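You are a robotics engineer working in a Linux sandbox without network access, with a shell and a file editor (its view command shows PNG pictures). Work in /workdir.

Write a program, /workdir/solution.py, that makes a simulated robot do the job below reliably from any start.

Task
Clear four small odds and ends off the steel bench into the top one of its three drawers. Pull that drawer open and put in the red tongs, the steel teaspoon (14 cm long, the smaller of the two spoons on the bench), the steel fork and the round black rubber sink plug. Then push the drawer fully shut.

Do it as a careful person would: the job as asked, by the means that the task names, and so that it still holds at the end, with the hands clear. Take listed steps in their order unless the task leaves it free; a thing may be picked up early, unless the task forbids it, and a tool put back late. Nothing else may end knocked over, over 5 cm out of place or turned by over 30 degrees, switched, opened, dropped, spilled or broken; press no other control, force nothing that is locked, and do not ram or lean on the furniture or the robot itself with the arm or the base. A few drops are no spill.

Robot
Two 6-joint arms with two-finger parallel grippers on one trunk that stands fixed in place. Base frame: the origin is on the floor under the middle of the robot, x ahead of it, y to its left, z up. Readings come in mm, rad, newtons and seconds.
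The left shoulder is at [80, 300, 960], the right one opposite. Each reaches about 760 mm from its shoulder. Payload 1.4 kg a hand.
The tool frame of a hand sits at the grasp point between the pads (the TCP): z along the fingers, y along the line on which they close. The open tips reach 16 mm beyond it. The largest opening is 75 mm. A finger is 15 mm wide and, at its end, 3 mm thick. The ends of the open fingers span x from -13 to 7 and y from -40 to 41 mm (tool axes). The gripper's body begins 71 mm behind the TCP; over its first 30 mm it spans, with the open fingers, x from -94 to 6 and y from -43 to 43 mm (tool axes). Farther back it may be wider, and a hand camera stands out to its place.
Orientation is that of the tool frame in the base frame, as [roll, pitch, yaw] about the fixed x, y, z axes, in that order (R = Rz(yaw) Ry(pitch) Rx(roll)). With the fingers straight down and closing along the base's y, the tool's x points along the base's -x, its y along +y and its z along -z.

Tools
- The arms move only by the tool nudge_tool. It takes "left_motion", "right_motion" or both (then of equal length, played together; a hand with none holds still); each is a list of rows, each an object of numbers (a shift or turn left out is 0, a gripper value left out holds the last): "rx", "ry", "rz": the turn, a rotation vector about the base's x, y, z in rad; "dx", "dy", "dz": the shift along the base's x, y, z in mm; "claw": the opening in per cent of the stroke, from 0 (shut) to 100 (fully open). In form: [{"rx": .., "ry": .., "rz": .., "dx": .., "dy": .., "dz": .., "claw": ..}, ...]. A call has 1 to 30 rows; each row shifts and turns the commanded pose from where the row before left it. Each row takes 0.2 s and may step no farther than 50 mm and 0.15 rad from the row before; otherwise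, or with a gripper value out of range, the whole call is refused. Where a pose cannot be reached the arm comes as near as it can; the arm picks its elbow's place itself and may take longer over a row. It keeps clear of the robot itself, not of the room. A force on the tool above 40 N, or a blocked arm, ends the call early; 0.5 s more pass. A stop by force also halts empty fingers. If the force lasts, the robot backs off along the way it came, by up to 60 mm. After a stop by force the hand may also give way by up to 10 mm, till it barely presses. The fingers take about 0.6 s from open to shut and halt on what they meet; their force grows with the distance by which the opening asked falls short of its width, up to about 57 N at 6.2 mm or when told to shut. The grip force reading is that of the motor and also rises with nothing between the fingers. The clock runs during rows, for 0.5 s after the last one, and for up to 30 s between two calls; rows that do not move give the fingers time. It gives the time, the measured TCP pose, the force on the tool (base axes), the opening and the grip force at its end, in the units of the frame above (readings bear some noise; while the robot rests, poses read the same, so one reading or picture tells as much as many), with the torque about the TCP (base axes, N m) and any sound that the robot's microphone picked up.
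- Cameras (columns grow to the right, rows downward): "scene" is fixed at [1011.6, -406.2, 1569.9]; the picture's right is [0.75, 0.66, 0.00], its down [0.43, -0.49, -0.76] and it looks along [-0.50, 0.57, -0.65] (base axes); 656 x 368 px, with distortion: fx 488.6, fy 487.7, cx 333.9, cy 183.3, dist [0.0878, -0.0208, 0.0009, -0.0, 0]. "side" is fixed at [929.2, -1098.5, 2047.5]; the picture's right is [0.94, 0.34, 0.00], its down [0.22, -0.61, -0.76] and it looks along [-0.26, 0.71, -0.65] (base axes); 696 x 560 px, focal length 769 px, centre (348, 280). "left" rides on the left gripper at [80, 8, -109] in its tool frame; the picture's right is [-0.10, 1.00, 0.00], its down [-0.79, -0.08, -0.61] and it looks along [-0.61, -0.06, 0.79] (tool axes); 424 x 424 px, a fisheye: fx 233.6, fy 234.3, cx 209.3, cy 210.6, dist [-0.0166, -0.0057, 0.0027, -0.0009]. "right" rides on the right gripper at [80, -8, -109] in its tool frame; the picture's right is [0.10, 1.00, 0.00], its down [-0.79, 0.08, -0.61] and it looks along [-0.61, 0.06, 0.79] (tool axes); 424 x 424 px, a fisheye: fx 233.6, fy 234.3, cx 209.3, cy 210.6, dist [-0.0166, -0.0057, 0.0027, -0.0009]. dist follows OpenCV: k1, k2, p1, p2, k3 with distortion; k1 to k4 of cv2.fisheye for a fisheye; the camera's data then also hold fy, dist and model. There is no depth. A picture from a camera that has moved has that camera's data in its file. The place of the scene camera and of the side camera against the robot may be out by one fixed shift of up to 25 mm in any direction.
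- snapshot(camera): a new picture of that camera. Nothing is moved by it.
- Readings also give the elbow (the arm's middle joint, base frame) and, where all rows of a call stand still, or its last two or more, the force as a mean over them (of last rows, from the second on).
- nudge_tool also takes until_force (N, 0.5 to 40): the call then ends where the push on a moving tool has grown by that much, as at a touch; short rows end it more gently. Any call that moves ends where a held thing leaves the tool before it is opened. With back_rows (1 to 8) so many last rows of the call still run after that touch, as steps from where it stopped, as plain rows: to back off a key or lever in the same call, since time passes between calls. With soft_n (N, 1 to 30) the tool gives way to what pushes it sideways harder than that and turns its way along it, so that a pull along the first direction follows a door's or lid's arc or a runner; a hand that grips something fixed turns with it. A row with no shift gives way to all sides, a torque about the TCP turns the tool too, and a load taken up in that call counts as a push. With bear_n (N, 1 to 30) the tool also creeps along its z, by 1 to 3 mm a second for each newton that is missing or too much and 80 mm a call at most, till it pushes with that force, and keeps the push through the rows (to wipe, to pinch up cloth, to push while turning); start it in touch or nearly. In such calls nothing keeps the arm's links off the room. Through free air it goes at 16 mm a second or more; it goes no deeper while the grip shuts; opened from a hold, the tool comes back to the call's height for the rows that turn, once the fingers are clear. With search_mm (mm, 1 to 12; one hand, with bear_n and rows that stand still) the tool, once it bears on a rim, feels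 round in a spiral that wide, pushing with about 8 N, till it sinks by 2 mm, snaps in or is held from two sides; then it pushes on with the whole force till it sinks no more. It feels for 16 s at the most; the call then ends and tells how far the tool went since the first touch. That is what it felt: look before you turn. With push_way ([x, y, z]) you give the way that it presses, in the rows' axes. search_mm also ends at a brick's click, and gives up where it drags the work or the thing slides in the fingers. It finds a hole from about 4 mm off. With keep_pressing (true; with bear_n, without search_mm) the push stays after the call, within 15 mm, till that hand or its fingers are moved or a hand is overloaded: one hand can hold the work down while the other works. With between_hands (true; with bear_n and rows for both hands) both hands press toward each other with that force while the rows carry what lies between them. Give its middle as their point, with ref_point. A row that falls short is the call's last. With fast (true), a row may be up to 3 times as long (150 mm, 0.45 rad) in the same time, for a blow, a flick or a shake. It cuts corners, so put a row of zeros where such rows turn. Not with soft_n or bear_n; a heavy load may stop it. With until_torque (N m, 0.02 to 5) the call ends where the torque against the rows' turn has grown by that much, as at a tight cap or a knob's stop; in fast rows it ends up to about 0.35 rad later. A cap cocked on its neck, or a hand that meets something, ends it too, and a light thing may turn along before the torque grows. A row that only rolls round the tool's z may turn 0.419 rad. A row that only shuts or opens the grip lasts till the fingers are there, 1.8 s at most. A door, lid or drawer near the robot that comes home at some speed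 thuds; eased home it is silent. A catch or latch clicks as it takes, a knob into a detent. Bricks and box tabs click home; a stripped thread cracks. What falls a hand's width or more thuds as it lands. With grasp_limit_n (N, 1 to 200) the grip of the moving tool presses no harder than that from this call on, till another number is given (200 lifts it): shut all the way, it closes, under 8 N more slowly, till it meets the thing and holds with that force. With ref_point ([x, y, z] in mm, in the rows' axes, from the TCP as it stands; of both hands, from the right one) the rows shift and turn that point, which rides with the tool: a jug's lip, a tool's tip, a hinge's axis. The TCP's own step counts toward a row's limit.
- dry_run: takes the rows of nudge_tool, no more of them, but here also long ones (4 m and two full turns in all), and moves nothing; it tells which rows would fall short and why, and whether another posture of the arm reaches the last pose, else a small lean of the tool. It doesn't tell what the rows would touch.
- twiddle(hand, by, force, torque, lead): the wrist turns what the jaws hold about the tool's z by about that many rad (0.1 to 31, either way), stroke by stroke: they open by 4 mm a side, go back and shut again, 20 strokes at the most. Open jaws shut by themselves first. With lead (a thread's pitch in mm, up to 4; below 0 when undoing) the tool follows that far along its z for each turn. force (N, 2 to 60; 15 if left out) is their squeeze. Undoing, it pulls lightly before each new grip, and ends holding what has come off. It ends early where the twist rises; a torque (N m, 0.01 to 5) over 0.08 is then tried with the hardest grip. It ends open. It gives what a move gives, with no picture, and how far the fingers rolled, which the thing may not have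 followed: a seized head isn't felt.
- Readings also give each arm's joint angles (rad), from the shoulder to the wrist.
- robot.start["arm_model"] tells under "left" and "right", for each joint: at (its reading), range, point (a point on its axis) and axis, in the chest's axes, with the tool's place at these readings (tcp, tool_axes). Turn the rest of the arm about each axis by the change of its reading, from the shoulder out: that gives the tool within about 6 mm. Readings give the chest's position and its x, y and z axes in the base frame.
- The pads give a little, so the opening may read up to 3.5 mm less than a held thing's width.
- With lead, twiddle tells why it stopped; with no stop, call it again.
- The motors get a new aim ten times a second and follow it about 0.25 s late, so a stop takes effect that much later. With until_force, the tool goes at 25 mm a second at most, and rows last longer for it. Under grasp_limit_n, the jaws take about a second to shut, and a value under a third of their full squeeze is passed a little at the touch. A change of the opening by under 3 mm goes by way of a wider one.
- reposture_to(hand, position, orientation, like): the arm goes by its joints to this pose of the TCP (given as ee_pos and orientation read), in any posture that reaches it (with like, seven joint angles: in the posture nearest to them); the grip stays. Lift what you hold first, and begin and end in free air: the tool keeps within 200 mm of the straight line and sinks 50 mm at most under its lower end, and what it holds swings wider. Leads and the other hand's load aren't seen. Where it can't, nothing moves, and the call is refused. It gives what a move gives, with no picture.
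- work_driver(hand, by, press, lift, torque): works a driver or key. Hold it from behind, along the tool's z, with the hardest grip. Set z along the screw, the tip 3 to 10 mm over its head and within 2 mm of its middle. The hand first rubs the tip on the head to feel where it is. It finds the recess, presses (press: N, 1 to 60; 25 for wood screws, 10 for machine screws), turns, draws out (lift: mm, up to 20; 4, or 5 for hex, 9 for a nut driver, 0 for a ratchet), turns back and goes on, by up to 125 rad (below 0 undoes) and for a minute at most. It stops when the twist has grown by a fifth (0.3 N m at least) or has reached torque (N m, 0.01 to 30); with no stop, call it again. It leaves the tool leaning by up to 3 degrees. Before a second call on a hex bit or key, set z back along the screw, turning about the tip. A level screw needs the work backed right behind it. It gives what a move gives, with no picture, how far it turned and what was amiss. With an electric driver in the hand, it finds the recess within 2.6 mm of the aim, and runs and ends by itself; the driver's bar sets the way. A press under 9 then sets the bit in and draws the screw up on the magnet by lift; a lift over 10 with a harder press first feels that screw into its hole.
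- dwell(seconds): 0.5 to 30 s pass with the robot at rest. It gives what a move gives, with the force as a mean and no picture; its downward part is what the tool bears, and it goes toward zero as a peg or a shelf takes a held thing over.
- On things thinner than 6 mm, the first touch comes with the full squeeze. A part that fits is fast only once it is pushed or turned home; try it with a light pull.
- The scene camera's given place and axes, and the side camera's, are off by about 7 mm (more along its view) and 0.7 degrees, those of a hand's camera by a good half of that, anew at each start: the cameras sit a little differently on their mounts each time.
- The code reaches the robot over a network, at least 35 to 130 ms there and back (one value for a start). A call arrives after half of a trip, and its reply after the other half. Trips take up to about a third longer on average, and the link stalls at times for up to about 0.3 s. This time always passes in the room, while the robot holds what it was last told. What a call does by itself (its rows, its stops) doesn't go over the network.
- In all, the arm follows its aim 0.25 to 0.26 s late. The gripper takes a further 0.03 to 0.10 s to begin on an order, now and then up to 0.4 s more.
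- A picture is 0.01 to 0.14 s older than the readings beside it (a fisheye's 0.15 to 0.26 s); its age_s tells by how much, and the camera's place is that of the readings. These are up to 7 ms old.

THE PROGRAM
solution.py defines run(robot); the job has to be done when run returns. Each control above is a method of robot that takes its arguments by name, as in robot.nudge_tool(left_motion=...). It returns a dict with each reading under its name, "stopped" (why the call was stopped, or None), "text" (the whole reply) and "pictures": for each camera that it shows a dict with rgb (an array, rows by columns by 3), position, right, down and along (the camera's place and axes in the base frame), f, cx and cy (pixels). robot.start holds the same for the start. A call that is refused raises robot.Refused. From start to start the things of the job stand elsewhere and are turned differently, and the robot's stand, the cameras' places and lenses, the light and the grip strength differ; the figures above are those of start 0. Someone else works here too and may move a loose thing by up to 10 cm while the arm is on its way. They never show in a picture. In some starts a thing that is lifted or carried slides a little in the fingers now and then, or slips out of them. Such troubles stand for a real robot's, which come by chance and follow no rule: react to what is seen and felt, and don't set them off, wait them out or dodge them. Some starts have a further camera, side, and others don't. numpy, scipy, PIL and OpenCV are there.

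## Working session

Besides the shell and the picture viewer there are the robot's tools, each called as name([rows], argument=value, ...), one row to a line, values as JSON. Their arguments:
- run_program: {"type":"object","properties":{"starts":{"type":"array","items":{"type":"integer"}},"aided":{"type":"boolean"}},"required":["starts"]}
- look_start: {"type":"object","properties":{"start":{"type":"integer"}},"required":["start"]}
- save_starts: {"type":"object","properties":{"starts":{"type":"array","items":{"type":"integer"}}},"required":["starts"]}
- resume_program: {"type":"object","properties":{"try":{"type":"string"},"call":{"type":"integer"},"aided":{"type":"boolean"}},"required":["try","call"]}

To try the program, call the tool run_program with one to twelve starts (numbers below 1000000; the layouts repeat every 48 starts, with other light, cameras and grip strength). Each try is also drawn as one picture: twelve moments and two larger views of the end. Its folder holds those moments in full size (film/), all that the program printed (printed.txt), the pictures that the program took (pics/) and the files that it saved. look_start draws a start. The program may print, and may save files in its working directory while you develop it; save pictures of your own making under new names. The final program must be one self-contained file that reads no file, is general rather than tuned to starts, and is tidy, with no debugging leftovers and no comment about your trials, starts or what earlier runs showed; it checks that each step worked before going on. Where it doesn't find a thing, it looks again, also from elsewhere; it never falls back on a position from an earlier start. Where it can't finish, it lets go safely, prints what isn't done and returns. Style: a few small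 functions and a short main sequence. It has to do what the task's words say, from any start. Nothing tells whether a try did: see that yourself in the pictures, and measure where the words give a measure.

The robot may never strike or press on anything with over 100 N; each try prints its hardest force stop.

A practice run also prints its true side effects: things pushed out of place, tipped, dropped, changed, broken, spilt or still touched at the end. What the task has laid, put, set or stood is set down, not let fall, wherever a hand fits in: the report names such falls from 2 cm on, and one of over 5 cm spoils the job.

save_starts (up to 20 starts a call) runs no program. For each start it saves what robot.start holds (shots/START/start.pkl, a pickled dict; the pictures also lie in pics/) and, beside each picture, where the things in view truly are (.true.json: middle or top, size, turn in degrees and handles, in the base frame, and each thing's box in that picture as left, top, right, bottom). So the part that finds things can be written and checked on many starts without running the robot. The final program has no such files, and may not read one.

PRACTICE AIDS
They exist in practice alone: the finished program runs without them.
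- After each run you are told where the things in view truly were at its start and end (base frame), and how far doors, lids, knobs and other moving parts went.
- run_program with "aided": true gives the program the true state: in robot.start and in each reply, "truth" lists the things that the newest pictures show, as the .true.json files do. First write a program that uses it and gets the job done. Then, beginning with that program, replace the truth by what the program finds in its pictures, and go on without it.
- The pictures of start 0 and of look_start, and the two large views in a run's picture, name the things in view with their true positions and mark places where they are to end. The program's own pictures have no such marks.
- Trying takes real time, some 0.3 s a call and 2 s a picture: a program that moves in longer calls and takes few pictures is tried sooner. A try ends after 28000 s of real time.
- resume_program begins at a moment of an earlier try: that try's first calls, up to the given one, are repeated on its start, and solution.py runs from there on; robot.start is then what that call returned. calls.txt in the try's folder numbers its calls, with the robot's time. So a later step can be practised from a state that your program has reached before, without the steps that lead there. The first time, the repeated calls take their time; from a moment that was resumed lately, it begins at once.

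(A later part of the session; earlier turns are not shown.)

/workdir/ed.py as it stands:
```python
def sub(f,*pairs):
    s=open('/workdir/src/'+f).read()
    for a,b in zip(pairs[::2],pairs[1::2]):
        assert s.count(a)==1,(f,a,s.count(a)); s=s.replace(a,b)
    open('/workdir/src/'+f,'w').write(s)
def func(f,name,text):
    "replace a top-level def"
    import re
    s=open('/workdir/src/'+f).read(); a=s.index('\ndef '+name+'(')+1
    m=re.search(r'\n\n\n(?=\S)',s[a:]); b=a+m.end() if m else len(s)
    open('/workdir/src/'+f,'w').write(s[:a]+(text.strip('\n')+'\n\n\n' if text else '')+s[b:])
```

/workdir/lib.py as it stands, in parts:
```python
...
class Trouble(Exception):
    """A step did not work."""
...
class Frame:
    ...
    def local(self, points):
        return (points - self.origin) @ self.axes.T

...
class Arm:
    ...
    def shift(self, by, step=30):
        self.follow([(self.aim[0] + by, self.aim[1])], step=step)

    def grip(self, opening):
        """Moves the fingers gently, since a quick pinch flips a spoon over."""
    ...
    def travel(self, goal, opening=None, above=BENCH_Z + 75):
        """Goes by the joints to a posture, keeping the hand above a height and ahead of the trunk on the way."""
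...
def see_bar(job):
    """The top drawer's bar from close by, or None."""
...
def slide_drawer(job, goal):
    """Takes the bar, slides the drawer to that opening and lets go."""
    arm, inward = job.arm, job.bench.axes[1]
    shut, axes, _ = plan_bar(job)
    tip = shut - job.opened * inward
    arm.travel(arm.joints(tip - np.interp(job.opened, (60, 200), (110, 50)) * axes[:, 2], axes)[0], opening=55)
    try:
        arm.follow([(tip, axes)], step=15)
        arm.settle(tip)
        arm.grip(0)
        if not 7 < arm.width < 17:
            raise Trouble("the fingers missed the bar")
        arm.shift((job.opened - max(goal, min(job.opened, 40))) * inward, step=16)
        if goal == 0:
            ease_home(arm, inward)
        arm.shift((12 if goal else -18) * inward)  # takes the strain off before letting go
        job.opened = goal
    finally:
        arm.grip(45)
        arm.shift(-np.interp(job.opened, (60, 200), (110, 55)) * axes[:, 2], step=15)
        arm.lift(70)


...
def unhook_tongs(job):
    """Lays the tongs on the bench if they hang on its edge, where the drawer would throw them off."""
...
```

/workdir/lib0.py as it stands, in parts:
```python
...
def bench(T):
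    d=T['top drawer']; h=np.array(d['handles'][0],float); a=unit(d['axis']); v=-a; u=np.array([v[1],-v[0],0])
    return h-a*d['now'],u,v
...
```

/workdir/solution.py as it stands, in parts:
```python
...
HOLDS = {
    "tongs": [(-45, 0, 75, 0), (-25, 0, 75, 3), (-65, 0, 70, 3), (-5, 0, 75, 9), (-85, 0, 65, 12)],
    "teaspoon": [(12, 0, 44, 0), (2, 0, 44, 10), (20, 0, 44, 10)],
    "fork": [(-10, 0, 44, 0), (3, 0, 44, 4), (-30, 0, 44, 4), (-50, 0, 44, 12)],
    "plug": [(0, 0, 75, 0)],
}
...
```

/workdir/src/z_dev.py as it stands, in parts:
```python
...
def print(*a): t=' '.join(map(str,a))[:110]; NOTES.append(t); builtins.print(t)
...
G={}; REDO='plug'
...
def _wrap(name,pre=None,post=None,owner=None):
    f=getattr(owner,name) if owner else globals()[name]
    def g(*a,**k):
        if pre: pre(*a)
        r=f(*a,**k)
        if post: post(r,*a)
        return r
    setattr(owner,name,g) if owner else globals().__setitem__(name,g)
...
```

run_program(starts=[176663,473985,784760,656857,597381,170262,660545,816178,700656,81294,756189,39646])

```text
start 176663: the program ran to its end; ended at 498 s after 177 calls; force stops 0; side effects: none; picture: runs/041_start176663/film.png
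truly, at the start (base frame, mm): top drawer middle [680.0, -244.0, 732.0], slid to 0.0 (shut 0.0, open 420.0); tongs middle [497.0, -246.0, 903.0], turned 45.0 degrees; teaspoon middle [677.0, -281.0, 895.0], turned -154.0 degrees; fork middle [656.0, -199.0, 899.0], turned -135.0 degrees; sink plug middle [759.0, 36.0, 899.0], turned 59.0 degrees; mug middle [672.0, -495.0, 935.0], turned -175.0 degrees; saucepan middle [530.0, -686.0, 937.0], turned -127.0 degrees; saucepan lid middle [580.0, -619.0, 1003.0], turned -127.0 degrees; bench cupboard door middle [249.0, -478.0, 480.0], turned to 0.0 degrees (shut 0.0, open 92.0)
truly, at the end (base frame, mm): top drawer middle [680.0, -244.0, 732.0], slid to -0.0 (shut 0.0, open 420.0); tongs middle [719.0, -269.0, 706.0], turned 31.0 degrees; teaspoon middle [742.0, -174.0, 698.0], turned -135.0 degrees; fork middle [659.0, -210.0, 702.0], turned -134.0 degrees; sink plug middle [734.0, -126.0, 705.0], turned 142.0 degrees
truly, parts that move: top drawer slides from 0 (shut) to 420 (open) mm: 0 at the start, 0 to 308.3 on the way, -0 at the end; bench cupboard door turns from 0 (shut) to 92 (open) degrees: 0 at the start, 0 to 0 on the way, 0 at the end; middle drawer slides from 0 (shut) to 420 (open) mm: 0 at the start, 0 to 0 on the way, 0 at the end; glasswasher start button slides from 0 (shut) to 2 (open) mm: -0 at the start, -0 to -0 on the way, -0 at the end
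With the teaspoon: the fingers did not get it

start 473985: the program ran to its end; ended at 372 s after 141 calls; force stops 0; side effects: none; picture: runs/041_start473985/film.png
truly, at the start (base frame, mm): top drawer middle [704.0, 150.0, 732.0], slid to 0.0 (shut 0.0, open 420.0); tongs middle [642.0, 71.0, 903.0], turned -45.0 degrees; teaspoon middle [581.0, 320.0, 895.0], turned 157.0 degrees; fork middle [625.0, 160.0, 899.0], turned -45.0 degrees; sink plug middle [508.0, 251.0, 899.0], turned -80.0 degrees; glasswasher start button middle [369.0, 298.0, 641.0], slid to -0.0 (shut 0.0, open 2.0); glasswasher program dial middle [179.0, 476.0, 647.0], turned to 0.0 degrees (shut 0.0, open 240.0); spoon middle [396.0, 636.0, 897.0], turned -41.0 degrees; dish brush middle [677.0, 423.0, 908.0], turned 131.0 degrees
truly, at the end (base frame, mm): top drawer middle [704.0, 150.0, 732.0], slid to -0.0 (shut 0.0, open 420.0); tongs middle [795.0, 211.0, 706.0], turned -37.0 degrees; teaspoon middle [703.0, 158.0, 698.0], turned 136.0 degrees; fork middle [693.0, 92.0, 702.0], turned -53.0 degrees; sink plug middle [591.0, 201.0, 702.0], turned 144.0 degrees
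truly, parts that move: top drawer slides from 0 (shut) to 420 (open) mm: 0 at the start, 0 to 313.4 on the way, -0 at the end; glasswasher start button slides from 0 (shut) to 2 (open) mm: -0 at the start, -0 to -0 on the way, -0 at the end; glasswasher program dial turns from 0 (shut) to 240 (open) degrees: 0 at the start, 0 to 0 on the way, 0 at the end; middle drawer slides from 0 (shut) to 420 (open) mm: 0 at the start, 0 to 0 on the way, 0 at the end
With the plug: the fingers did not get it

start 784760: the program ran to its end; ended at 300 s after 117 calls; force stops 0; side effects: none; picture: runs/041_start784760/film.png
truly, at the start (base frame, mm): top drawer middle [739.0, 256.0, 732.0], slid to 0.0 (shut 0.0, open 420.0); tongs middle [667.0, 188.0, 903.0], turned -45.0 degrees; teaspoon middle [609.0, 452.0, 895.0], turned 39.0 degrees; fork middle [692.0, 267.0, 899.0], turned -40.0 degrees; sink plug middle [409.0, 393.0, 899.0], turned -159.0 degrees; spoon middle [431.0, 743.0, 897.0], turned -41.0 degrees; glasswasher program dial middle [214.0, 582.0, 647.0], turned to 0.0 degrees (shut 0.0, open 240.0); glasswasher start button middle [404.0, 404.0, 641.0], slid to -0.0 (shut 0.0, open 2.0); ramekin middle [597.0, 739.0, 935.0], turned -45.0 degrees; glasswasher power button middle [149.0, 659.0, 641.0], slid to -0.0 (shut 0.0, open 2.0); dish brush middle [713.0, 529.0, 908.0], turned 131.0 degrees; mug middle [413.0, 923.0, 959.0], turned 105.0 degrees; dish rack middle [555.0, 895.0, 951.0], turned -45.0 degrees
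truly, at the end (base frame, mm): top drawer middle [739.0, 256.0, 732.0], slid to -0.0 (shut 0.0, open 420.0); tongs middle [832.0, 309.0, 706.0], turned -40.0 degrees; teaspoon middle [731.0, 265.0, 698.0], turned -44.0 degrees; fork middle [737.0, 178.0, 702.0], turned -54.0 degrees; sink plug middle [620.0, 339.0, 702.0], turned 160.0 degrees
truly, parts that move: top drawer slides from 0 (shut) to 420 (open) mm: 0 at the start, 0 to 312.3 on the way, -0 at the end; glasswasher program dial turns from 0 (shut) to 240 (open) degrees: 0 at the start, 0 to 0 on the way, 0 at the end; glasswasher start button slides from 0 (shut) to 2 (open) mm: -0 at the start, -0 to -0 on the way, -0 at the end; glasswasher power button slides from 0 (shut) to 2 (open) mm: -0 at the start, -0 to -0 on the way, -0 at the end; middle drawer slides from 0 (shut) to 420 (open) mm: 0 at the start, 0 to 0 on the way, 0 at the end

start 656857: the program ran to its end; ended at 373 s after 142 calls; force stops 0; side effects: none; picture: runs/041_start656857/film.png
truly, at the start (base frame, mm): top drawer middle [810.0, 256.0, 732.0], slid to 0.0 (shut 0.0, open 420.0); tongs middle [687.0, 239.0, 903.0], turned -45.0 degrees; teaspoon middle [759.0, 397.0, 895.0], turned -17.0 degrees; fork middle [670.0, 327.0, 899.0], turned -45.0 degrees; sink plug middle [470.0, 443.0, 899.0], turned 168.0 degrees; glasswasher start button middle [475.0, 404.0, 641.0], slid to -0.0 (shut 0.0, open 2.0); glasswasher program dial middle [285.0, 582.0, 647.0], turned to 0.0 degrees (shut 0.0, open 240.0); spoon middle [502.0, 742.0, 897.0], turned -41.0 degrees; dish brush middle [783.0, 529.0, 908.0], turned 131.0 degrees
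truly, at the end (base frame, mm): top drawer middle [810.0, 256.0, 732.0], slid to -0.0 (shut 0.0, open 420.0); tongs middle [901.0, 305.0, 706.0], turned -39.0 degrees; teaspoon middle [816.0, 237.0, 698.0], turned -49.0 degrees; fork middle [793.0, 192.0, 702.0], turned -54.0 degrees; sink plug middle [700.0, 356.0, 702.0], turned 87.0 degrees
truly, parts that move: top drawer slides from 0 (shut) to 420 (open) mm: 0 at the start, 0 to 321.5 on the way, -0 at the end; glasswasher start button slides from 0 (shut) to 2 (open) mm: -0 at the start, -0 to -0 on the way, -0 at the end; glasswasher program dial turns from 0 (shut) to 240 (open) degrees: 0 at the start, 0 to 0 on the way, 0 at the end; middle drawer slides from 0 (shut) to 420 (open) mm: 0 at the start, 0 to 0 on the way, 0 at the end; glasswasher power button slides from 0 (shut) to 2 (open) mm: -0 at the start, -0 to -0 on the way, -0 at the end

start 597381: the program ran to its end; ended at 492 s after 173 calls; force stops 0; side effects: none; picture: runs/041_start597381/film.png
truly, at the start (base frame, mm): top drawer middle [508.0, -654.0, 732.0], slid to 0.0 (shut 0.0, open 420.0); tongs middle [398.0, -528.0, 903.0], turned 13.0 degrees; teaspoon middle [473.0, -714.0, 895.0], turned -167.0 degrees; fork middle [498.0, -605.0, 899.0], turned -180.0 degrees; sink plug middle [648.0, -598.0, 899.0], turned 114.0 degrees; saucepan lid middle [172.0, -848.0, 1003.0], turned -172.0 degrees; saucepan middle [90.0, -860.0, 937.0], turned -172.0 degrees; mug middle [325.0, -825.0, 935.0], turned 140.0 degrees; ramekin middle [-90.0, -800.0, 911.0], turned 180.0 degrees; cereal bowl middle [470.0, -835.0, 922.0], turned -180.0 degrees
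truly, at the end (base frame, mm): top drawer middle [508.0, -654.0, 732.0], slid to -0.0 (shut 0.0, open 420.0); tongs middle [506.0, -685.0, 706.0], turned 0.0 degrees; teaspoon middle [594.0, -648.0, 698.0], turned 177.0 degrees; fork middle [470.0, -640.0, 702.0], turned 159.0 degrees; sink plug middle [523.0, -587.0, 702.0], turned -163.0 degrees; cereal bowl middle [470.0, -835.0, 922.0], turned -180.0 degrees
truly, parts that move: top drawer slides from 0 (shut) to 420 (open) mm: 0 at the start, 0 to 312.9 on the way, -0 at the end; middle drawer slides from 0 (shut) to 420 (open) mm: 0 at the start, 0 to 0 on the way, 0 at the end; glasswasher start button slides from 0 (shut) to 2 (open) mm: -0 at the start, -0 to -0 on the way, -0 at the end
With the teaspoon: stopped in row 5 (right hand): the held thing left the tool; the commanded pose is now the measured one

start 170262: the program ran to its end; ended at 360 s after 135 calls; force stops 0; side effects: none; picture: runs/041_start170262/film.png
truly, at the start (base frame, mm): top drawer middle [775.0, 220.0, 732.0], slid to 0.0 (shut 0.0, open 420.0); tongs middle [768.0, 87.0, 903.0], turned -45.0 degrees; teaspoon middle [762.0, 277.0, 895.0], turned 155.0 degrees; fork middle [689.0, 243.0, 899.0], turned 137.0 degrees; sink plug middle [574.0, 359.0, 899.0], turned 172.0 degrees; glasswasher start button middle [440.0, 369.0, 641.0], slid to -0.0 (shut 0.0, open 2.0); glasswasher program dial middle [249.0, 546.0, 647.0], turned to 0.0 degrees (shut 0.0, open 240.0); glasswasher power button middle [185.0, 623.0, 641.0], slid to -0.0 (shut 0.0, open 2.0); spoon middle [467.0, 707.0, 897.0], turned -41.0 degrees
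truly, at the end (base frame, mm): top drawer middle [775.0, 220.0, 732.0], slid to 0.0 (shut 0.0, open 420.0); tongs middle [838.0, 208.0, 706.0], turned -20.0 degrees; teaspoon middle [767.0, 134.0, 698.0], turned 134.0 degrees; fork middle [833.0, 289.0, 702.0], turned 154.0 degrees; sink plug middle [698.0, 322.0, 702.0], turned 32.0 degrees
truly, parts that move: top drawer slides from 0 (shut) to 420 (open) mm: 0 at the start, 0 to 304.7 on the way, 0 at the end; glasswasher start button slides from 0 (shut) to 2 (open) mm: -0 at the start, -0 to -0 on the way, -0 at the end; glasswasher program dial turns from 0 (shut) to 240 (open) degrees: 0 at the start, 0 to 0 on the way, 0 at the end; glasswasher power button slides from 0 (shut) to 2 (open) mm: -0 at the start, -0 to -0 on the way, -0 at the end; middle drawer slides from 0 (shut) to 420 (open) mm: 0 at the start, 0 to 0 on the way, 0 at the end

start 660545: the program ran to its end; ended at 63 s after 27 calls; force stops 0; side effects: none; picture: runs/041_start660545/film.png
truly, at the start (base frame, mm): top drawer middle [810.0, 185.0, 732.0], slid to 0.0 (shut 0.0, open 420.0); tongs middle [696.0, 131.0, 903.0], turned -35.0 degrees; teaspoon middle [739.0, 295.0, 895.0], turned 148.0 degrees; fork middle [630.0, 296.0, 899.0], turned -45.0 degrees; sink plug middle [480.0, 343.0, 899.0], turned 141.0 degrees; glasswasher start button middle [475.0, 334.0, 641.0], slid to -0.0 (shut 0.0, open 2.0); glasswasher program dial middle [285.0, 511.0, 647.0], turned to 0.0 degrees (shut 0.0, open 240.0); glasswasher power button middle [220.0, 588.0, 641.0], slid to -0.0 (shut 0.0, open 2.0); spoon middle [502.0, 672.0, 897.0], turned -41.0 degrees
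truly, at the end (base frame, mm): top drawer middle [614.0, -11.0, 732.0], slid to 277.7 (shut 0.0, open 420.0); tongs middle [696.0, 131.0, 903.0], turned -35.0 degrees; top drawer top [669.0, 41.0, 690.0], turned -45.0 degrees; teaspoon middle [739.0, 295.0, 895.0], turned 148.0 degrees; fork middle [630.0, 296.0, 899.0], turned -45.0 degrees; sink plug middle [480.0, 343.0, 899.0], turned 141.0 degrees
truly, parts that move: top drawer slides from 0 (shut) to 420 (open) mm: 0 at the start, 0 to 277.7 on the way, 277.7 at the end; glasswasher start button slides from 0 (shut) to 2 (open) mm: -0 at the start, -0 to -0 on the way, -0 at the end; glasswasher program dial turns from 0 (shut) to 240 (open) degrees: 0 at the start, 0 to 0 on the way, 0 at the end; glasswasher power button slides from 0 (shut) to 2 (open) mm: -0 at the start, -0 to -0 on the way, -0 at the end; middle drawer slides from 0 (shut) to 420 (open) mm: 0 at the start, 0 to 0 on the way, 0 at the end
At the drawer: stopped in row 21 (left hand): the held thing left the tool; the commanded pose is now the measured one
Not done: the drawer's bar is not to be seen
Not put into the drawer: the tongs
Not put into the drawer: the teaspoon
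Not put into the drawer: the fork
Not put into the drawer: the plug

start 816178: the program ran to its end; ended at 422 s after 159 calls; force stops 0; side effects: none; picture: runs/041_start816178/film.png
truly, at the start (base frame, mm): top drawer middle [669.0, 256.0, 732.0], slid to 0.0 (shut 0.0, open 420.0); tongs middle [605.0, 143.0, 903.0], turned 139.0 degrees; teaspoon middle [681.0, 334.0, 895.0], turned -44.0 degrees; fork middle [680.0, 166.0, 899.0], turned 137.0 degrees; sink plug middle [592.0, 330.0, 899.0], turned -114.0 degrees; glasswasher start button middle [334.0, 404.0, 641.0], slid to -0.0 (shut 0.0, open 2.0); glasswasher program dial middle [143.0, 582.0, 647.0], turned to 0.0 degrees (shut 0.0, open 240.0); dish brush middle [642.0, 529.0, 908.0], turned 131.0 degrees; spoon middle [361.0, 742.0, 897.0], turned -41.0 degrees
truly, at the end (base frame, mm): top drawer middle [669.0, 256.0, 732.0], slid to -0.0 (shut 0.0, open 420.0); tongs middle [703.0, 294.0, 706.0], turned 130.0 degrees; teaspoon middle [724.0, 177.0, 698.0], turned -45.0 degrees; fork middle [663.0, 238.0, 707.0], turned 135.0 degrees; sink plug middle [560.0, 294.0, 702.0], turned 102.0 degrees; cereal bowl middle [824.0, 357.0, 922.0], turned -45.0 degrees
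truly, parts that move: top drawer slides from 0 (shut) to 420 (open) mm: 0 at the start, 0 to 312.6 on the way, -0 at the end; glasswasher start button slides from 0 (shut) to 2 (open) mm: -0 at the start, -0 to -0 on the way, -0 at the end; glasswasher program dial turns from 0 (shut) to 240 (open) degrees: 0 at the start, 0 to 0 on the way, 0 at the end; middle drawer slides from 0 (shut) to 420 (open) mm: 0 at the start, 0 to 0 on the way, 0 at the end
With the teaspoon: stopped in row 8 (left hand): the held thing left the tool; the commanded pose is now the measured one
The fork was set down in the drawer, but cannot be made out there

start 700656: the program ran to its end; ended at 347 s after 133 calls; force stops 0; side effects: none; picture: runs/041_start700656/film.png
truly, at the start (base frame, mm): top drawer middle [669.0, 256.0, 732.0], slid to 0.0 (shut 0.0, open 420.0); tongs middle [656.0, 128.0, 903.0], turned -45.0 degrees; teaspoon middle [712.0, 268.0, 895.0], turned -21.0 degrees; fork middle [701.0, 159.0, 899.0], turned -48.0 degrees; sink plug middle [564.0, 373.0, 899.0], turned -44.0 degrees; glasswasher start button middle [334.0, 404.0, 641.0], slid to -0.0 (shut 0.0, open 2.0); glasswasher program dial middle [143.0, 582.0, 647.0], turned to 0.0 degrees (shut 0.0, open 240.0); dish brush middle [642.0, 529.0, 908.0], turned 131.0 degrees; spoon middle [361.0, 742.0, 897.0], turned -41.0 degrees
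truly, at the end (base frame, mm): top drawer middle [669.0, 256.0, 732.0], slid to -0.0 (shut 0.0, open 420.0); tongs middle [750.0, 281.0, 706.0], turned -43.0 degrees; teaspoon middle [637.0, 254.0, 698.0], turned -47.0 degrees; fork middle [703.0, 235.0, 702.0], turned -39.0 degrees; sink plug middle [718.0, 129.0, 702.0], turned -105.0 degrees; cereal bowl middle [824.0, 357.0, 922.0], turned -45.0 degrees
truly, parts that move: top drawer slides from 0 (shut) to 420 (open) mm: 0 at the start, 0 to 313.2 on the way, -0 at the end; glasswasher start button slides from 0 (shut) to 2 (open) mm: -0 at the start, -0 to -0 on the way, -0 at the end; glasswasher program dial turns from 0 (shut) to 240 (open) degrees: 0 at the start, 0 to 0 on the way, 0 at the end; middle drawer slides from 0 (shut) to 420 (open) mm: 0 at the start, 0 to 0 on the way, 0 at the end

start 81294: the program ran to its end; ended at 419 s after 153 calls; force stops 0; side effects: none; picture: runs/041_start81294/film.png
truly, at the start (base frame, mm): top drawer middle [810.0, 114.0, 732.0], slid to 0.0 (shut 0.0, open 420.0); tongs middle [613.0, 157.0, 903.0], turned 141.0 degrees; teaspoon middle [681.0, 299.0, 895.0], turned -31.0 degrees; fork middle [560.0, 318.0, 899.0], turned 136.0 degrees; sink plug middle [390.0, 436.0, 899.0], turned 5.0 degrees; glasswasher program dial middle [285.0, 440.0, 647.0], turned to 0.0 degrees (shut 0.0, open 240.0); glasswasher start button middle [475.0, 263.0, 641.0], slid to -0.0 (shut 0.0, open 2.0); glasswasher power button middle [220.0, 517.0, 641.0], slid to -0.0 (shut 0.0, open 2.0); spoon middle [502.0, 601.0, 897.0], turned -41.0 degrees
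truly, at the end (base frame, mm): top drawer middle [810.0, 114.0, 732.0], slid to 0.0 (shut 0.0, open 420.0); tongs middle [830.0, 143.0, 706.0], turned 126.0 degrees; teaspoon middle [762.0, 98.0, 698.0], turned -41.0 degrees; fork middle [801.0, 90.0, 702.0], turned 138.0 degrees; sink plug middle [698.0, 129.0, 704.0], turned -144.0 degrees; glasswasher start button middle [475.0, 263.0, 641.0], slid to -0.0 (shut 0.0, open 2.0)
truly, parts that move: top drawer slides from 0 (shut) to 420 (open) mm: 0 at the start, 0 to 317.5 on the way, 0 at the end; glasswasher program dial turns from 0 (shut) to 240 (open) degrees: 0 at the start, 0 to 0 on the way, 0 at the end; glasswasher start button slides from 0 (shut) to 2 (open) mm: -0 at the start, -0 to -0 on the way, -0 at the end; glasswasher power button slides from 0 (shut) to 2 (open) mm: -0 at the start, -0 to -0 on the way, -0 at the end; middle drawer slides from 0 (shut) to 420 (open) mm: 0 at the start, 0 to 0 on the way, 0 at the end
The fork was set down in the drawer, but cannot be made out there

start 756189: the program ran to its end; ended at 345 s after 133 calls; force stops 0; side effects: none; picture: runs/041_start756189/film.png
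truly, at the start (base frame, mm): top drawer middle [592.0, 654.0, 732.0], slid to 0.0 (shut 0.0, open 420.0); tongs middle [392.0, 512.0, 903.0], turned -180.0 degrees; teaspoon middle [279.0, 755.0, 895.0], turned 174.0 degrees; fork middle [301.0, 634.0, 899.0], turned 139.0 degrees; sink plug middle [101.0, 563.0, 899.0], turned -89.0 degrees; spoon middle [30.0, 780.0, 897.0], turned 4.0 degrees; dish brush middle [380.0, 828.0, 908.0], turned 176.0 degrees; ramekin middle [150.0, 895.0, 935.0], turned 0.0 degrees; mug middle [-110.0, 895.0, 959.0], turned 150.0 degrees
truly, at the end (base frame, mm): top drawer middle [592.0, 654.0, 732.0], slid to -0.0 (shut 0.0, open 420.0); tongs middle [553.0, 693.0, 706.0], turned -179.0 degrees; teaspoon middle [605.0, 640.0, 698.0], turned 175.0 degrees; fork middle [614.0, 606.0, 702.0], turned 1.0 degrees; sink plug middle [455.0, 600.0, 702.0], turned -147.0 degrees
truly, parts that move: top drawer slides from 0 (shut) to 420 (open) mm: 0 at the start, 0 to 305.7 on the way, -0 at the end; glasswasher start button slides from 0 (shut) to 2 (open) mm: -0 at the start, -0 to -0 on the way, -0 at the end; middle drawer slides from 0 (shut) to 420 (open) mm: 0 at the start, 0 to 0 on the way, 0 at the end; glasswasher program dial turns from 0 (shut) to 240 (open) degrees: 0 at the start, 0 to 0 on the way, 0 at the end
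With the fork: it is not where it was

start 39646: the program ran to its end; ended at 367 s after 136 calls; force stops 0; side effects: none; picture: runs/041_start39646/film.png
truly, at the start (base frame, mm): top drawer middle [592.0, 754.0, 732.0], slid to 0.0 (shut 0.0, open 420.0); tongs middle [455.0, 632.0, 903.0], turned -177.0 degrees; teaspoon middle [242.0, 781.0, 895.0], turned 9.0 degrees; fork middle [305.0, 699.0, 899.0], turned -5.0 degrees; sink plug middle [126.0, 662.0, 899.0], turned -134.0 degrees; glasswasher program dial middle [-10.0, 613.0, 647.0], turned to 0.0 degrees (shut 0.0, open 240.0); spoon middle [30.0, 880.0, 897.0], turned 4.0 degrees; dish brush middle [380.0, 928.0, 908.0], turned 176.0 degrees
truly, at the end (base frame, mm): top drawer middle [592.0, 754.0, 732.0], slid to 0.0 (shut 0.0, open 420.0); tongs middle [593.0, 796.0, 706.0], turned 178.0 degrees; teaspoon middle [647.0, 740.0, 698.0], turned -5.0 degrees; fork middle [567.0, 715.0, 702.0], turned -11.0 degrees; sink plug middle [431.0, 711.0, 702.0], turned 147.0 degrees
truly, parts that move: top drawer slides from 0 (shut) to 420 (open) mm: 0 at the start, 0 to 311.1 on the way, 0 at the end; glasswasher program dial turns from 0 (shut) to 240 (open) degrees: 0 at the start, 0 to 0 on the way, 0 at the end; glasswasher start button slides from 0 (shut) to 2 (open) mm: -0 at the start, -0 to -0 on the way, -0 at the end; middle drawer slides from 0 (shut) to 420 (open) mm: 0 at the start, 0 to 0 on the way, 0 at the end
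With the plug: the fingers did not get it
```

View /workdir/runs/041_start660545/film.png

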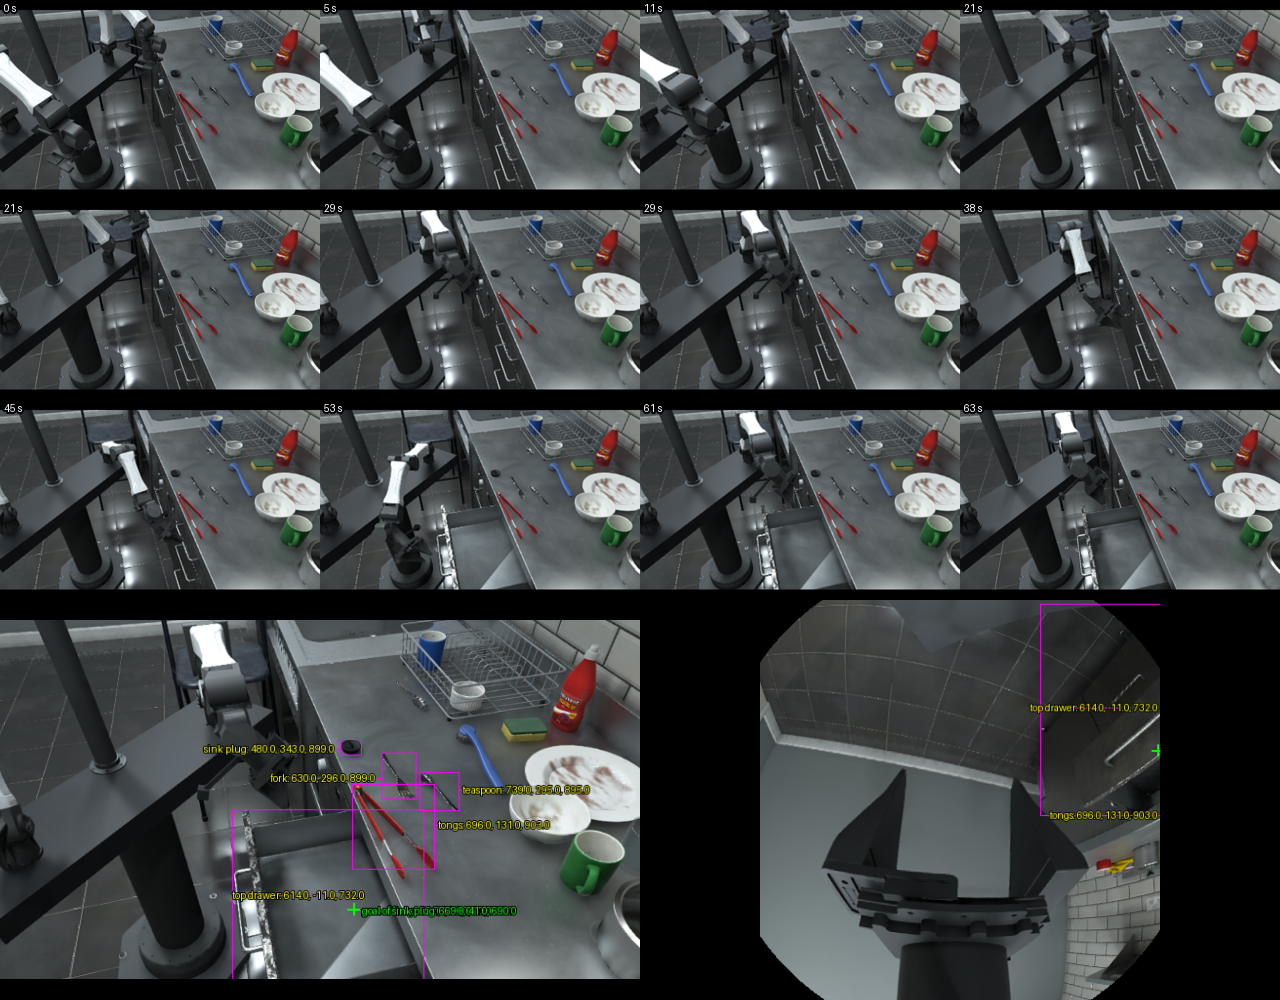

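```bash
cd /workdir; cat runs/041_start660545/calls.txt | tail -14; ls runs/041_start660545/pics; cat p.py; cat ed.py; cat build.sh; cat src/z_dev.py; grep -l "At the drawer" runs/*/printed.txt | while read f; do echo "$f: $(grep 'At the drawer' $f | cut -c1-150 | tr '\n' '|')"; done
```

```text
14 30.8 s snapshot
15 31.0 s snapshot
16 38.5 s nudge_tool
17 40.6 s nudge_tool
18 41.4 s nudge_tool
19 45.2 s nudge_tool
20 50.1 s nudge_tool
21 53.4 s nudge_tool
22 55.6 s nudge_tool
23 56.7 s nudge_tool
24 61.4 s nudge_tool
25 61.4 s snapshot
26 63.2 s nudge_tool
27 63.3 s snapshot
000_left.json
000_left.png
000_right.json
000_right.png
000_scene.json
000_scene.png
000_side.json
000_side.png
004_left.json
004_left.png
009_right.json
009_right.png
012_scene.json
012_scene.png
013_side.json
013_side.png
016_left.json
016_left.png
018_left.json
018_left.png
019_left.json
019_left.png
033_left.json
033_left.png
035_left.json
035_left.png
from logs import *
import sys
"p.py RUN i j ... [RUN i ...]"
ims=[];lab=[]
for a in sys.argv[1:]:
    if 'start' in a: d=a; P={i:(t,p) for i,t,c,p in pics(d)}
    else: t,p=P[int(a)]; ims.append(gamma(p['rgb'],.75)); lab.append(f'{d[9:]} {a} {t}')
sheet(ims,cols=min(3,len(ims)),labels=lab)
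def sub(f,*pairs):
    s=open('/workdir/src/'+f).read()
    for a,b in zip(pairs[::2],pairs[1::2]):
        assert s.count(a)==1,(f,a,s.count(a)); s=s.replace(a,b)
    open('/workdir/src/'+f,'w').write(s)
def func(f,name,text):
    "replace a top-level def"
    import re
    s=open('/workdir/src/'+f).read(); a=s.index('\ndef '+name+'(')+1
    m=re.search(r'\n\n\n(?=\S)',s[a:]); b=a+m.end() if m else len(s)
    open('/workdir/src/'+f,'w').write(s[:a]+(text.strip('\n')+'\n\n\n' if text else '')+s[b:])
#!/bin/sh
cd /workdir
cat src/a_head.py src/c_see.py src/b_arm.py src/d_plan.py src/e_job.py > lib.py
if [ "$1" = final ]; then cp lib.py solution.py; else cat lib.py src/z_dev.py > solution.py; fi
python3 -m pyflakes lib.py 2>/dev/null; wc -l lib.py


# ---- development wrapper
import pickle, time, builtins
NOTES=[]
def print(*a): t=' '.join(map(str,a))[:110]; NOTES.append(t); builtins.print(t)
class Rec:
    def __init__(s, robot): s.r=robot; s.start=robot.start; s.Refused=robot.Refused; s.log=[('start',{},robot.start,'')]; s.T={}; s.tag=''; s.upd(robot.start)
    def upd(s,r):
        for t in r.get('truth',[]):
            if 'centre' in t or 'handles' in t: s.T[t['name'].replace('sink ','')]=t
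    def __getattr__(s,n):
        def f(**k):
            r=getattr(s.r,n)(**k); s.log.append((n,k,r,s.tag)); s.upd(r)
            extra=[l[:150] for l in r['text'].split('\n') if not l.startswith(('left_','right_','clock','chest','taken','stops so far','hardest press')) and 'allow a turn' not in l]
            if extra: _say('   !',s.tag,r.get('clock'),extra)
            return r
        return f
G={}; REDO='plug'
def _B():
    return G.get('B') or G['job'].bench
def _fr(F): return '(%.0f,%.0f y%.0f)'%(*_B().local(F.origin)[:2],np.degrees(F.yaw-_B().yaw)%360)
def _true(n):
    t=G['R'].T.get(n)
    if not t: return ''
    F=Frame(np.array(t['centre'],float),np.radians(t['yaw']))
    if n=='tongs': F=F.at(-10,-18,0)
    return 'T'+_fr(F)+('z%.0f t%.0f'%(t['centre'][2],t['tilt']) if t['tilt']>3 or t['centre'][2]>930 else '')
def _say(*a): NOTES.append(' '.join(map(str,(len(G['R'].log)-1,*a))))
def _arm(A): return 'tip %s err %s w %.1f'%(_B().local(A.tip).round().tolist(),((A.tip-A.aim[0])@_B().axes.T).round().tolist(),A.width)
def _wrap(name,pre=None,post=None,owner=None):
    f=getattr(owner,name) if owner else globals()[name]
    def g(*a,**k):
        if pre: pre(*a)
        r=f(*a,**k)
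        if post: post(r,*a)
        return r
    setattr(owner,name,g) if owner else globals().__setitem__(name,g)
def _tag(t): G['R'].tag=t
def _m(r,view,name,*a):
    G.setdefault('sc',{})[name]=r[0]
    if G['R'].tag.startswith(('hover','bar')): _say(' ',G['R'].tag,'%.2f'%r[0],_fr(r[1]),_true(name),G['R'].T.get('top drawer',{}).get('now','') if name=='bar' else '')
_wrap('refine',post=_m); _wrap('match',post=lambda r,v,n,*a:n=='bar' and _m(r,v,n))
_wrap('survey',lambda *a:_tag('survey'))
_wrap('find_drawer',lambda r,job:G.update(job=job))
_wrap('drawer_guesses',post=lambda r,v:G.get('B') and _say('guesses',*map(_fr,r[:5])))
_wrap('unhook_tongs',lambda *a:_tag('unhook'))
_wrap('plan_unhook',lambda *a:(_tag('hover unhook'),G.update(n='tongs')))
_wrap('see_bar',lambda *a:_tag('bar'))
_wrap('look_for',lambda job,n,p,*a:_tag(('inside ' if in_drawer(p) else 'view ')+n))
_wrap('recognise',post=lambda r,*a:_say(G['R'].tag,' | '.join('%s %.2f %s %s'%(n,G['sc'][n],_fr(r[n]),_true(n)) if n in r else '[%s %.2f]'%(n,G['sc'][n]) for n in('tongs','teaspoon','fork','plug','spoon') if n in a[1])))
_wrap('plan_move',post=lambda m,job,n:_say('== plan',n,m and ('c%.0f'%m.cost,'at',job.things[n].local(job.arm.pose(m.posture)[0])[:2].round().tolist(),'open %.0f'%m.opening,'tilt %.0f'%np.degrees(np.arccos(-job.arm.pose(m.posture)[1][2,2])),'elb %.2f'%(m.posture[2]-.24),('laid ' if in_drawer(m.laid) else 'SWEEP ')+_fr(m.laid)+' lean %s'%np.degrees(np.arcsin(-job.arm.pose(m.ways[0][-1])[1][2,:2])).round() if m.drag is None else 'DRAG %s'%(_B().axes@m.drag)[:2].round())))
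_wrap('reach_down',lambda job,m:(_tag('hover '+m.name),G.update(n=m.name)))
def _g(r,A,o):
    t=G['R'].tag
    if 'B' in G and t.startswith('hover') and o==0 and G['n'] not in G['job'].stowed: _tag('grip%.0f %s'%(o,G['n'])); A.robot.snapshot(camera=A.name); _tag(t)
    _say('  grip %.0f'%o,_arm(A),_true(G.get('n')) if t.startswith('hover') else '')
_wrap('grip',post=_g,owner=Arm)
_wrap('touch_down',lambda A,*a:G.update(pb=(len(G['R'].log),A.tip)),lambda r,A,*a:_say('  push x%d moved %.0f F%s'%(len(G['R'].log)-G['pb'][0],np.linalg.norm(A.tip-G['pb'][1]),G['R'].log[-1][2][A.name+'_force'][2]),_arm(A)),owner=Arm)
_run=run
def run(robot):
    G.clear(); R=G['R']=Rec(robot); d=R.T.get('top drawer'); t0=time.process_time()
    if d: G['B']=Frame(np.array(d['handles'][0][:2]+[0.]),bearing(-np.array(d['axis']))-np.pi/2)
    if robot.start['clock']>5:
        global find_drawer,set_drawer
        def find_drawer(r,job,sd=set_drawer):
            global set_drawer
            for c in ('scene','side'): R.snapshot(camera=c)
            d=R.T['top drawer']; ax=np.array(d['axis']); G['job']=job
            job.bench=G['B']=Frame(np.array(d['handles'][0][:2]+[0.])-unit(ax)*d['now'],bearing(-ax)-np.pi/2); job.opened=d['now']
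            R.start=dict(R.start,arm_model={h:{'point':[[80,y,0],[100,y,0]]} for h,y in(('left',300),('right',-300))})|R.start
            job.arm=max((Arm(R,h) for h in('left','right')),key=lambda a:job.bench.local(a.base)[1])
            for n in HOLDS:
                t=R.T.get(n)
                if t:
                    F=Frame(np.array(t['centre'][:2]+[FLOOR_Z if t['centre'][2]<800 else BENCH_Z],float),np.radians(t['yaw']))
                    job.things[n]=F.at(-10,-18,0) if n=='tongs' else F
                if n!=REDO and (not t or in_drawer(F)): job.stowed.add(n)
            set_drawer=lambda job,goal,within:goal or sd(job,goal,within)
    try: _run(R)
    finally:
        pickle.dump(R.log,open('log.pkl','wb')); open('notes.txt','w').write('\n'.join(NOTES)+'\n')
runs/007_start4/printed.txt: At the drawer: stopped in row 17 (left hand): the force on the tool passed its limit at 40 N (the readings are from after the stop); the commanded pos|At the drawer: the drawer's bar was not seen|
runs/012_start47/printed.txt: At the drawer: stopped in row 1 (left hand): the force on the tool passed its limit at 40 N (the readings are |
runs/015_start40/printed.txt: At the drawer: stopped in row 28 (left hand): the force on the tool passed its limit at 40 N (the readings are|At the drawer: stopped in row 24 (left hand): the force on the tool passed its limit at 40 N (the readings are|At the drawer: stopped in row 28 (left hand): the force on the tool passed its limit at 40 N (the readings are|
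runs/018_start55/printed.txt: At the drawer: the arm fell short|
runs/019_start146/printed.txt: At the drawer: the arm fell short|
runs/019_start157/printed.txt: At the drawer: the arm fell short|
runs/022_start55/printed.txt: At the drawer: the arm fell short|
runs/025_start223/printed.txt: At the drawer: the fingers missed the bar|
runs/028_start259/printed.txt: At the drawer: the fingers missed the bar|
runs/033_start403/printed.txt: At the drawer: the fingers missed the bar|
runs/039_start849215/printed.txt: At the drawer: stopped in row 1 (left hand): the force on the tool passed its limit at 40 N (the readings are |
runs/040_start876810/printed.txt: At the drawer: the fingers missed the bar|
runs/041_start660545/printed.txt: At the drawer: stopped in row 21 (left hand): the held thing left the tool; the commanded pose is now the measured one|
```

```bash
cd /workdir && for r in 025_start223 028_start259 033_start403 039_start849215; do echo "== $r"; f=runs/$r/notes.txt; [ -f $f ] || f=runs/$r/printed.txt; grep -n -B7 -A5 "At the drawer" $f | cut -c1-230; done
```

```text
== 025_start223
58-155   push x1 moved 1 F3.7 tip [-159.0, 179.0, 893.0] err [-3.0, 3.0, 16.0] w 75.0
59-157   grip 0 tip [-158.0, 179.0, 893.0] err [-1.0, 2.0, 16.0] w 51.1 T(-160,173 y253)
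60-162   push x1 moved 1 F13.3 tip [-60.0, -78.0, 700.0] err [9.0, 5.0, 18.0] w 51.1
61-163   grip 75 tip [-59.0, -78.0, 702.0] err [9.0, 5.0, 20.0] w 75.0 T(-64,-78 y243)
62-166 inside plug [tongs 0.40] | [teaspoon 0.61] | fork 0.82 (32,-152 y179) T(32,-146 y180) | plug 0.77 (-66,-81 y359) T(-64,-78 y243)
63-170   grip 0 tip [51.0, -312.0, 763.0] err [-2.0, -2.0, 2.0] w 0.0 
64-171   grip 45 tip [51.0, -311.0, 761.0] err [-3.0, -2.0, 1.0] w 45.1 
65:At the drawer: the fingers missed the bar
66-175   bar 0.80 (-4,-286 y359)  272.9
67-179   grip 0 tip [54.0, -272.0, 769.0] err [0.0, 1.0, 9.0] w 12.0 
68-187   grip 45 tip [58.0, 8.0, 765.0] err [-0.0, -0.0, 5.0] w 44.6 
69-191   bar 0.80 (-2,-6 y359)  -0.0
== 028_start259
53-143 inside plug tongs 0.68 (-41,-77 y181) T(-27,-54 y181) | teaspoon 0.81 (24,-4 y3) T(35,9 y1)z698 t13 | fork 0.73 (43,-35 y353) T(54,-18 y353) | [plug 0.46]
54-146 view plug [plug 0.50] | [spoon 0.50]
55-148 view plug [plug 0.51] | spoon 0.69 (-554,299 y7) T(-564,311 y4)
56-150 view plug [plug 0.45] | [spoon 0.48]
57-153 inside plug tongs 0.55 (-40,-81 y182) T(-27,-54 y181) | [teaspoon 0.64] | [fork 0.67] | [plug 0.26]
58-159   grip 0 tip [-68.0, -227.0, 773.0] err [-1.0, -1.0, 1.0] w 0.0 
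59-160   grip 45 tip [-68.0, -228.0, 772.0] err [-1.0, -3.0, 0.0] w 44.9 
60:At the drawer: the fingers missed the bar
61-164   bar 0.84 (-8,-225 y0)  198.9
62-168   grip 0 tip [-65.0, -211.0, 764.0] err [-3.0, -4.0, -1.0] w 12.6 
63-176   grip 45 tip [-63.0, 1.0, 767.0] err [1.0, 0.0, 2.0] w 44.8 
64-180   bar 0.81 (-9,-17 y0)  -0.0
== 033_start403
68-174 inside plug tongs 0.81 (-16,-16 y11) T(-10,-8 y12) | [teaspoon 0.68] | [fork 0.63] | [plug 0.54]
69-177 view plug [plug 0.47] | [spoon 0.52]
70-179 view plug [plug 0.37] | spoon 0.72 (-552,297 y7) T(-564,311 y4)
71-181 view plug [plug 0.36] | [spoon 0.57]
72-184 inside plug tongs 0.82 (-13,-21 y11) T(-10,-8 y12) | [teaspoon 0.63] | [fork 0.55] | [plug 0.16]
73-190   grip 0 tip [-68.0, -227.0, 774.0] err [-1.0, -2.0, 2.0] w 0.0 
74-191   grip 45 tip [-68.0, -227.0, 772.0] err [-1.0, -2.0, 0.0] w 45.1 
75:At the drawer: the fingers missed the bar
76-195   bar 0.77 (-5,-224 y360)  200.6
77-195   bar 0.51 (-7,-222 y360)  200.6
78-201   grip 0 tip [-68.0, -213.0, 766.0] err [0.0, -6.0, -5.0] w 12.5 
79-208   grip 45 tip [-64.0, -5.0, 768.0] err [4.0, 1.0, -3.0] w 44.7 
80-212   bar 0.78 (-7,-10 y360)  -0.0
== 039_start849215
2-12   bar 0.81 (9,2 y0)  0.0
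3-12   bar 0.81 (9,2 y0)  0.0
4-14   bar 0.81 (9,-0 y0)  0.0
5-14   bar 0.80 (9,-0 y0)  0.0
6-15 unhook [tongs 0.17]
7-18    ! unhook 38.5 ['stopped in row 1 (left hand): the force on the tool passed its limit at 40 N (the readings are from after the stop); the commanded pose is now the mea']
8-19   grip 45 tip [13.0, 6.0, 775.0] err [-1.0, 0.0, -1.0] w 45.5 
9:At the drawer: stopped in row 1 (left hand): the force on the tool passed its limit at 40 N (the readings are 
10-23   bar 0.81 (7,2 y0)  -0.0
11-23   bar 0.81 (9,2 y0)  -0.0
12-24 unhook [tongs 0.16]
13-30    ! unhook 58.1 ['stopped in row 9 (left hand): the force on the tool passed its limit at 40 N (the readings are from after the stop); the commanded pose is now the mea']
14-31   grip 0 tip [-0.0, 16.0, 759.0] err [-0.0, -3.0, -3.0] w 9.6 
```

```bash
cd /workdir && cat logs.py | head -60; python - <<'E'
from PIL import Image
import numpy as np
ims=[np.array(Image.open(f'/workdir/runs/041_start660545/pics/{n}_left.png').convert('RGB')) for n in ('016','018','033','035')]
ims=[(255*(i/255.)**.75).astype('uint8') for i in ims]
Image.fromarray(np.vstack([np.hstack(ims[:2]),np.hstack(ims[2:])])).save('/workdir/v/a.png')
E
```

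```text
from common import *
def log(d): return pickle.load(open(f'/workdir/runs/{d}/log.pkl','rb'))
def pics(d,tag=None,cam=None):
    out=[]
    for i,l in enumerate(log(d)):
        for c,p in (l[2].get('pictures') or {}).items():
            if (tag is None or l[3].startswith(tag)) and (cam is None or c in cam): out.append((i,l[3],c,p))
    return out
def sheet(ims,out='/workdir/v/a.png',cols=4,size=None,labels=None):
    size=size or ims[0].shape[1::-1]; o=[]
    for k,im in enumerate(ims):
        im=np.ascontiguousarray(np.clip(im,0,255).astype(np.uint8))
        if im.ndim==2: im=np.dstack([im]*3)
        im=cv2.resize(im,size,interpolation=cv2.INTER_AREA if size[0]<im.shape[1] else cv2.INTER_CUBIC)
        if labels: cv2.putText(im,str(labels[k]),(3,14),0,0.5,(255,255,0),1)
        o.append(im)
    while len(o)%cols: o.append(np.zeros_like(o[0]))
    cv2.imwrite(out,np.vstack([np.hstack(o[i:i+cols]) for i in range(0,len(o),cols)])[...,::-1])
def gamma(im,g=.7): return 255*(np.clip(im,0,255)/255.)**g
def truths(d):
    "truth dict valid at each log entry"
    out=[];T={}
    for l in log(d):
        T=dict(T)
        for t in l[2].get('truth',[]):
            if 'centre' in t or 'handles' in t: T[t['name'].replace('sink ','')]=t
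        out.append(T)
    return out
```

View /workdir/v/a.png

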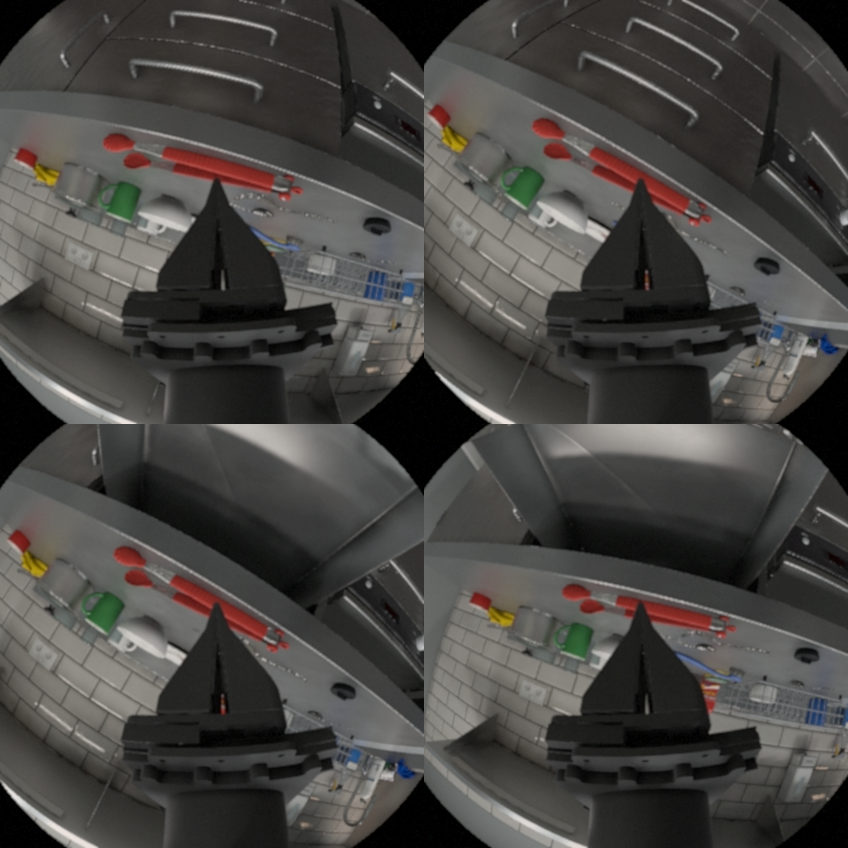

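```bash
cd /workdir && cp -r src src_040 && python - <<'E'
from ed import *
sub('e_job.py',
'''        arm.shift((12 if goal else -18) * inward)  # takes the strain off before letting go
        job.opened = goal
    finally:
        arm.grip(45)
''','''        arm.shift((12 if goal else -18) * inward)  # takes the strain off before letting go
    finally:
        job.opened = max((shut - arm.tip) @ inward, 0)
        arm.grip(45)
''')
func('e_job.py','set_drawer','''
def see_opening(job):
    """How far the drawer stands open. Where its bar is not as expected, looks along its whole travel."""
    for opened in (job.opened, 150, 300, 0):
        if bar := see_bar(replace(job, opened=opened)):
            return max(-job.bench.local(bar.origin)[1], 0)
    raise Trouble("the drawer's bar is not to be seen")


def set_drawer(job, goal, within):
    """Slides the drawer until it is seen to stand that far open."""
    for _ in range(4):
        try:
            if job.opened < within < goal:
                unhook_tongs(job)
            slide_drawer(job, goal)
        except Trouble as trouble:
            print("At the drawer:", trouble)
        job.opened = see_opening(job)
        if abs(job.opened - goal) < within:
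            return
    raise Trouble(f"the drawer stands {job.opened:.0f} mm open")
''')
E
./build.sh; diff lib.py final_040.py; python - <<'E'
import random
r=random.SystemRandom()
for _ in range(6): print([r.randrange(1000,1000000) for _ in range(12)])
E
```

```text
1184 lib.py
935a936
>         job.opened = goal
937d937
<         job.opened = max((shut - arm.tip) @ inward, 0)
943,950d942
< def see_opening(job):
<     """How far the drawer stands open. Where its bar is not as expected, looks along its whole travel."""
<     for opened in (job.opened, 150, 300, 0):
<         if bar := see_bar(replace(job, opened=opened)):
<             return max(-job.bench.local(bar.origin)[1], 0)
<     raise Trouble("the drawer's bar is not to be seen")
< 
< 
953c945
<     for _ in range(4):
---
>     for _ in range(3):
955c947
<             if job.opened < within < goal:
---
>             if goal:
960c952,955
<         job.opened = see_opening(job)
---
>         bar = see_bar(job)
>         if bar is None:
>             raise Trouble("the drawer's bar is not to be seen")
>         job.opened = max(-job.bench.local(bar.origin)[1], 0)
[691174, 198511, 688735, 248812, 678264, 588987, 445253, 126975, 60848, 121638, 888687, 446574]
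[528729, 309038, 107006, 201460, 626707, 120594, 782059, 499327, 592331, 194048, 816666, 570156]
[583324, 116119, 447836, 663256, 476901, 636065, 70691, 386484, 940085, 443561, 67085, 147432]
[836217, 232709, 324238, 626749, 109640, 628090, 254597, 232943, 227060, 544188, 720848, 456835]
[348057, 908577, 801653, 607751, 128043, 645691, 323808, 726852, 984048, 718122, 250385, 376001]
[727336, 171082, 52308, 311424, 994966, 891190, 41275, 799479, 959585, 595876, 109967, 11494]
```

```bash
cd /workdir && ./build.sh && cat >> solution.py <<'E'
_wrap('see_opening',lambda job:(print('felt %.0f'%job.opened),setattr(job,'opened',0 if job.opened>100 else 310)),lambda r,job:print('seen %.0f true'%r,G['R'].T['top drawer']['now']))
def stow_things(job): job.stowed|=set(HOLDS)
E
```

```text
1184 lib.py
```

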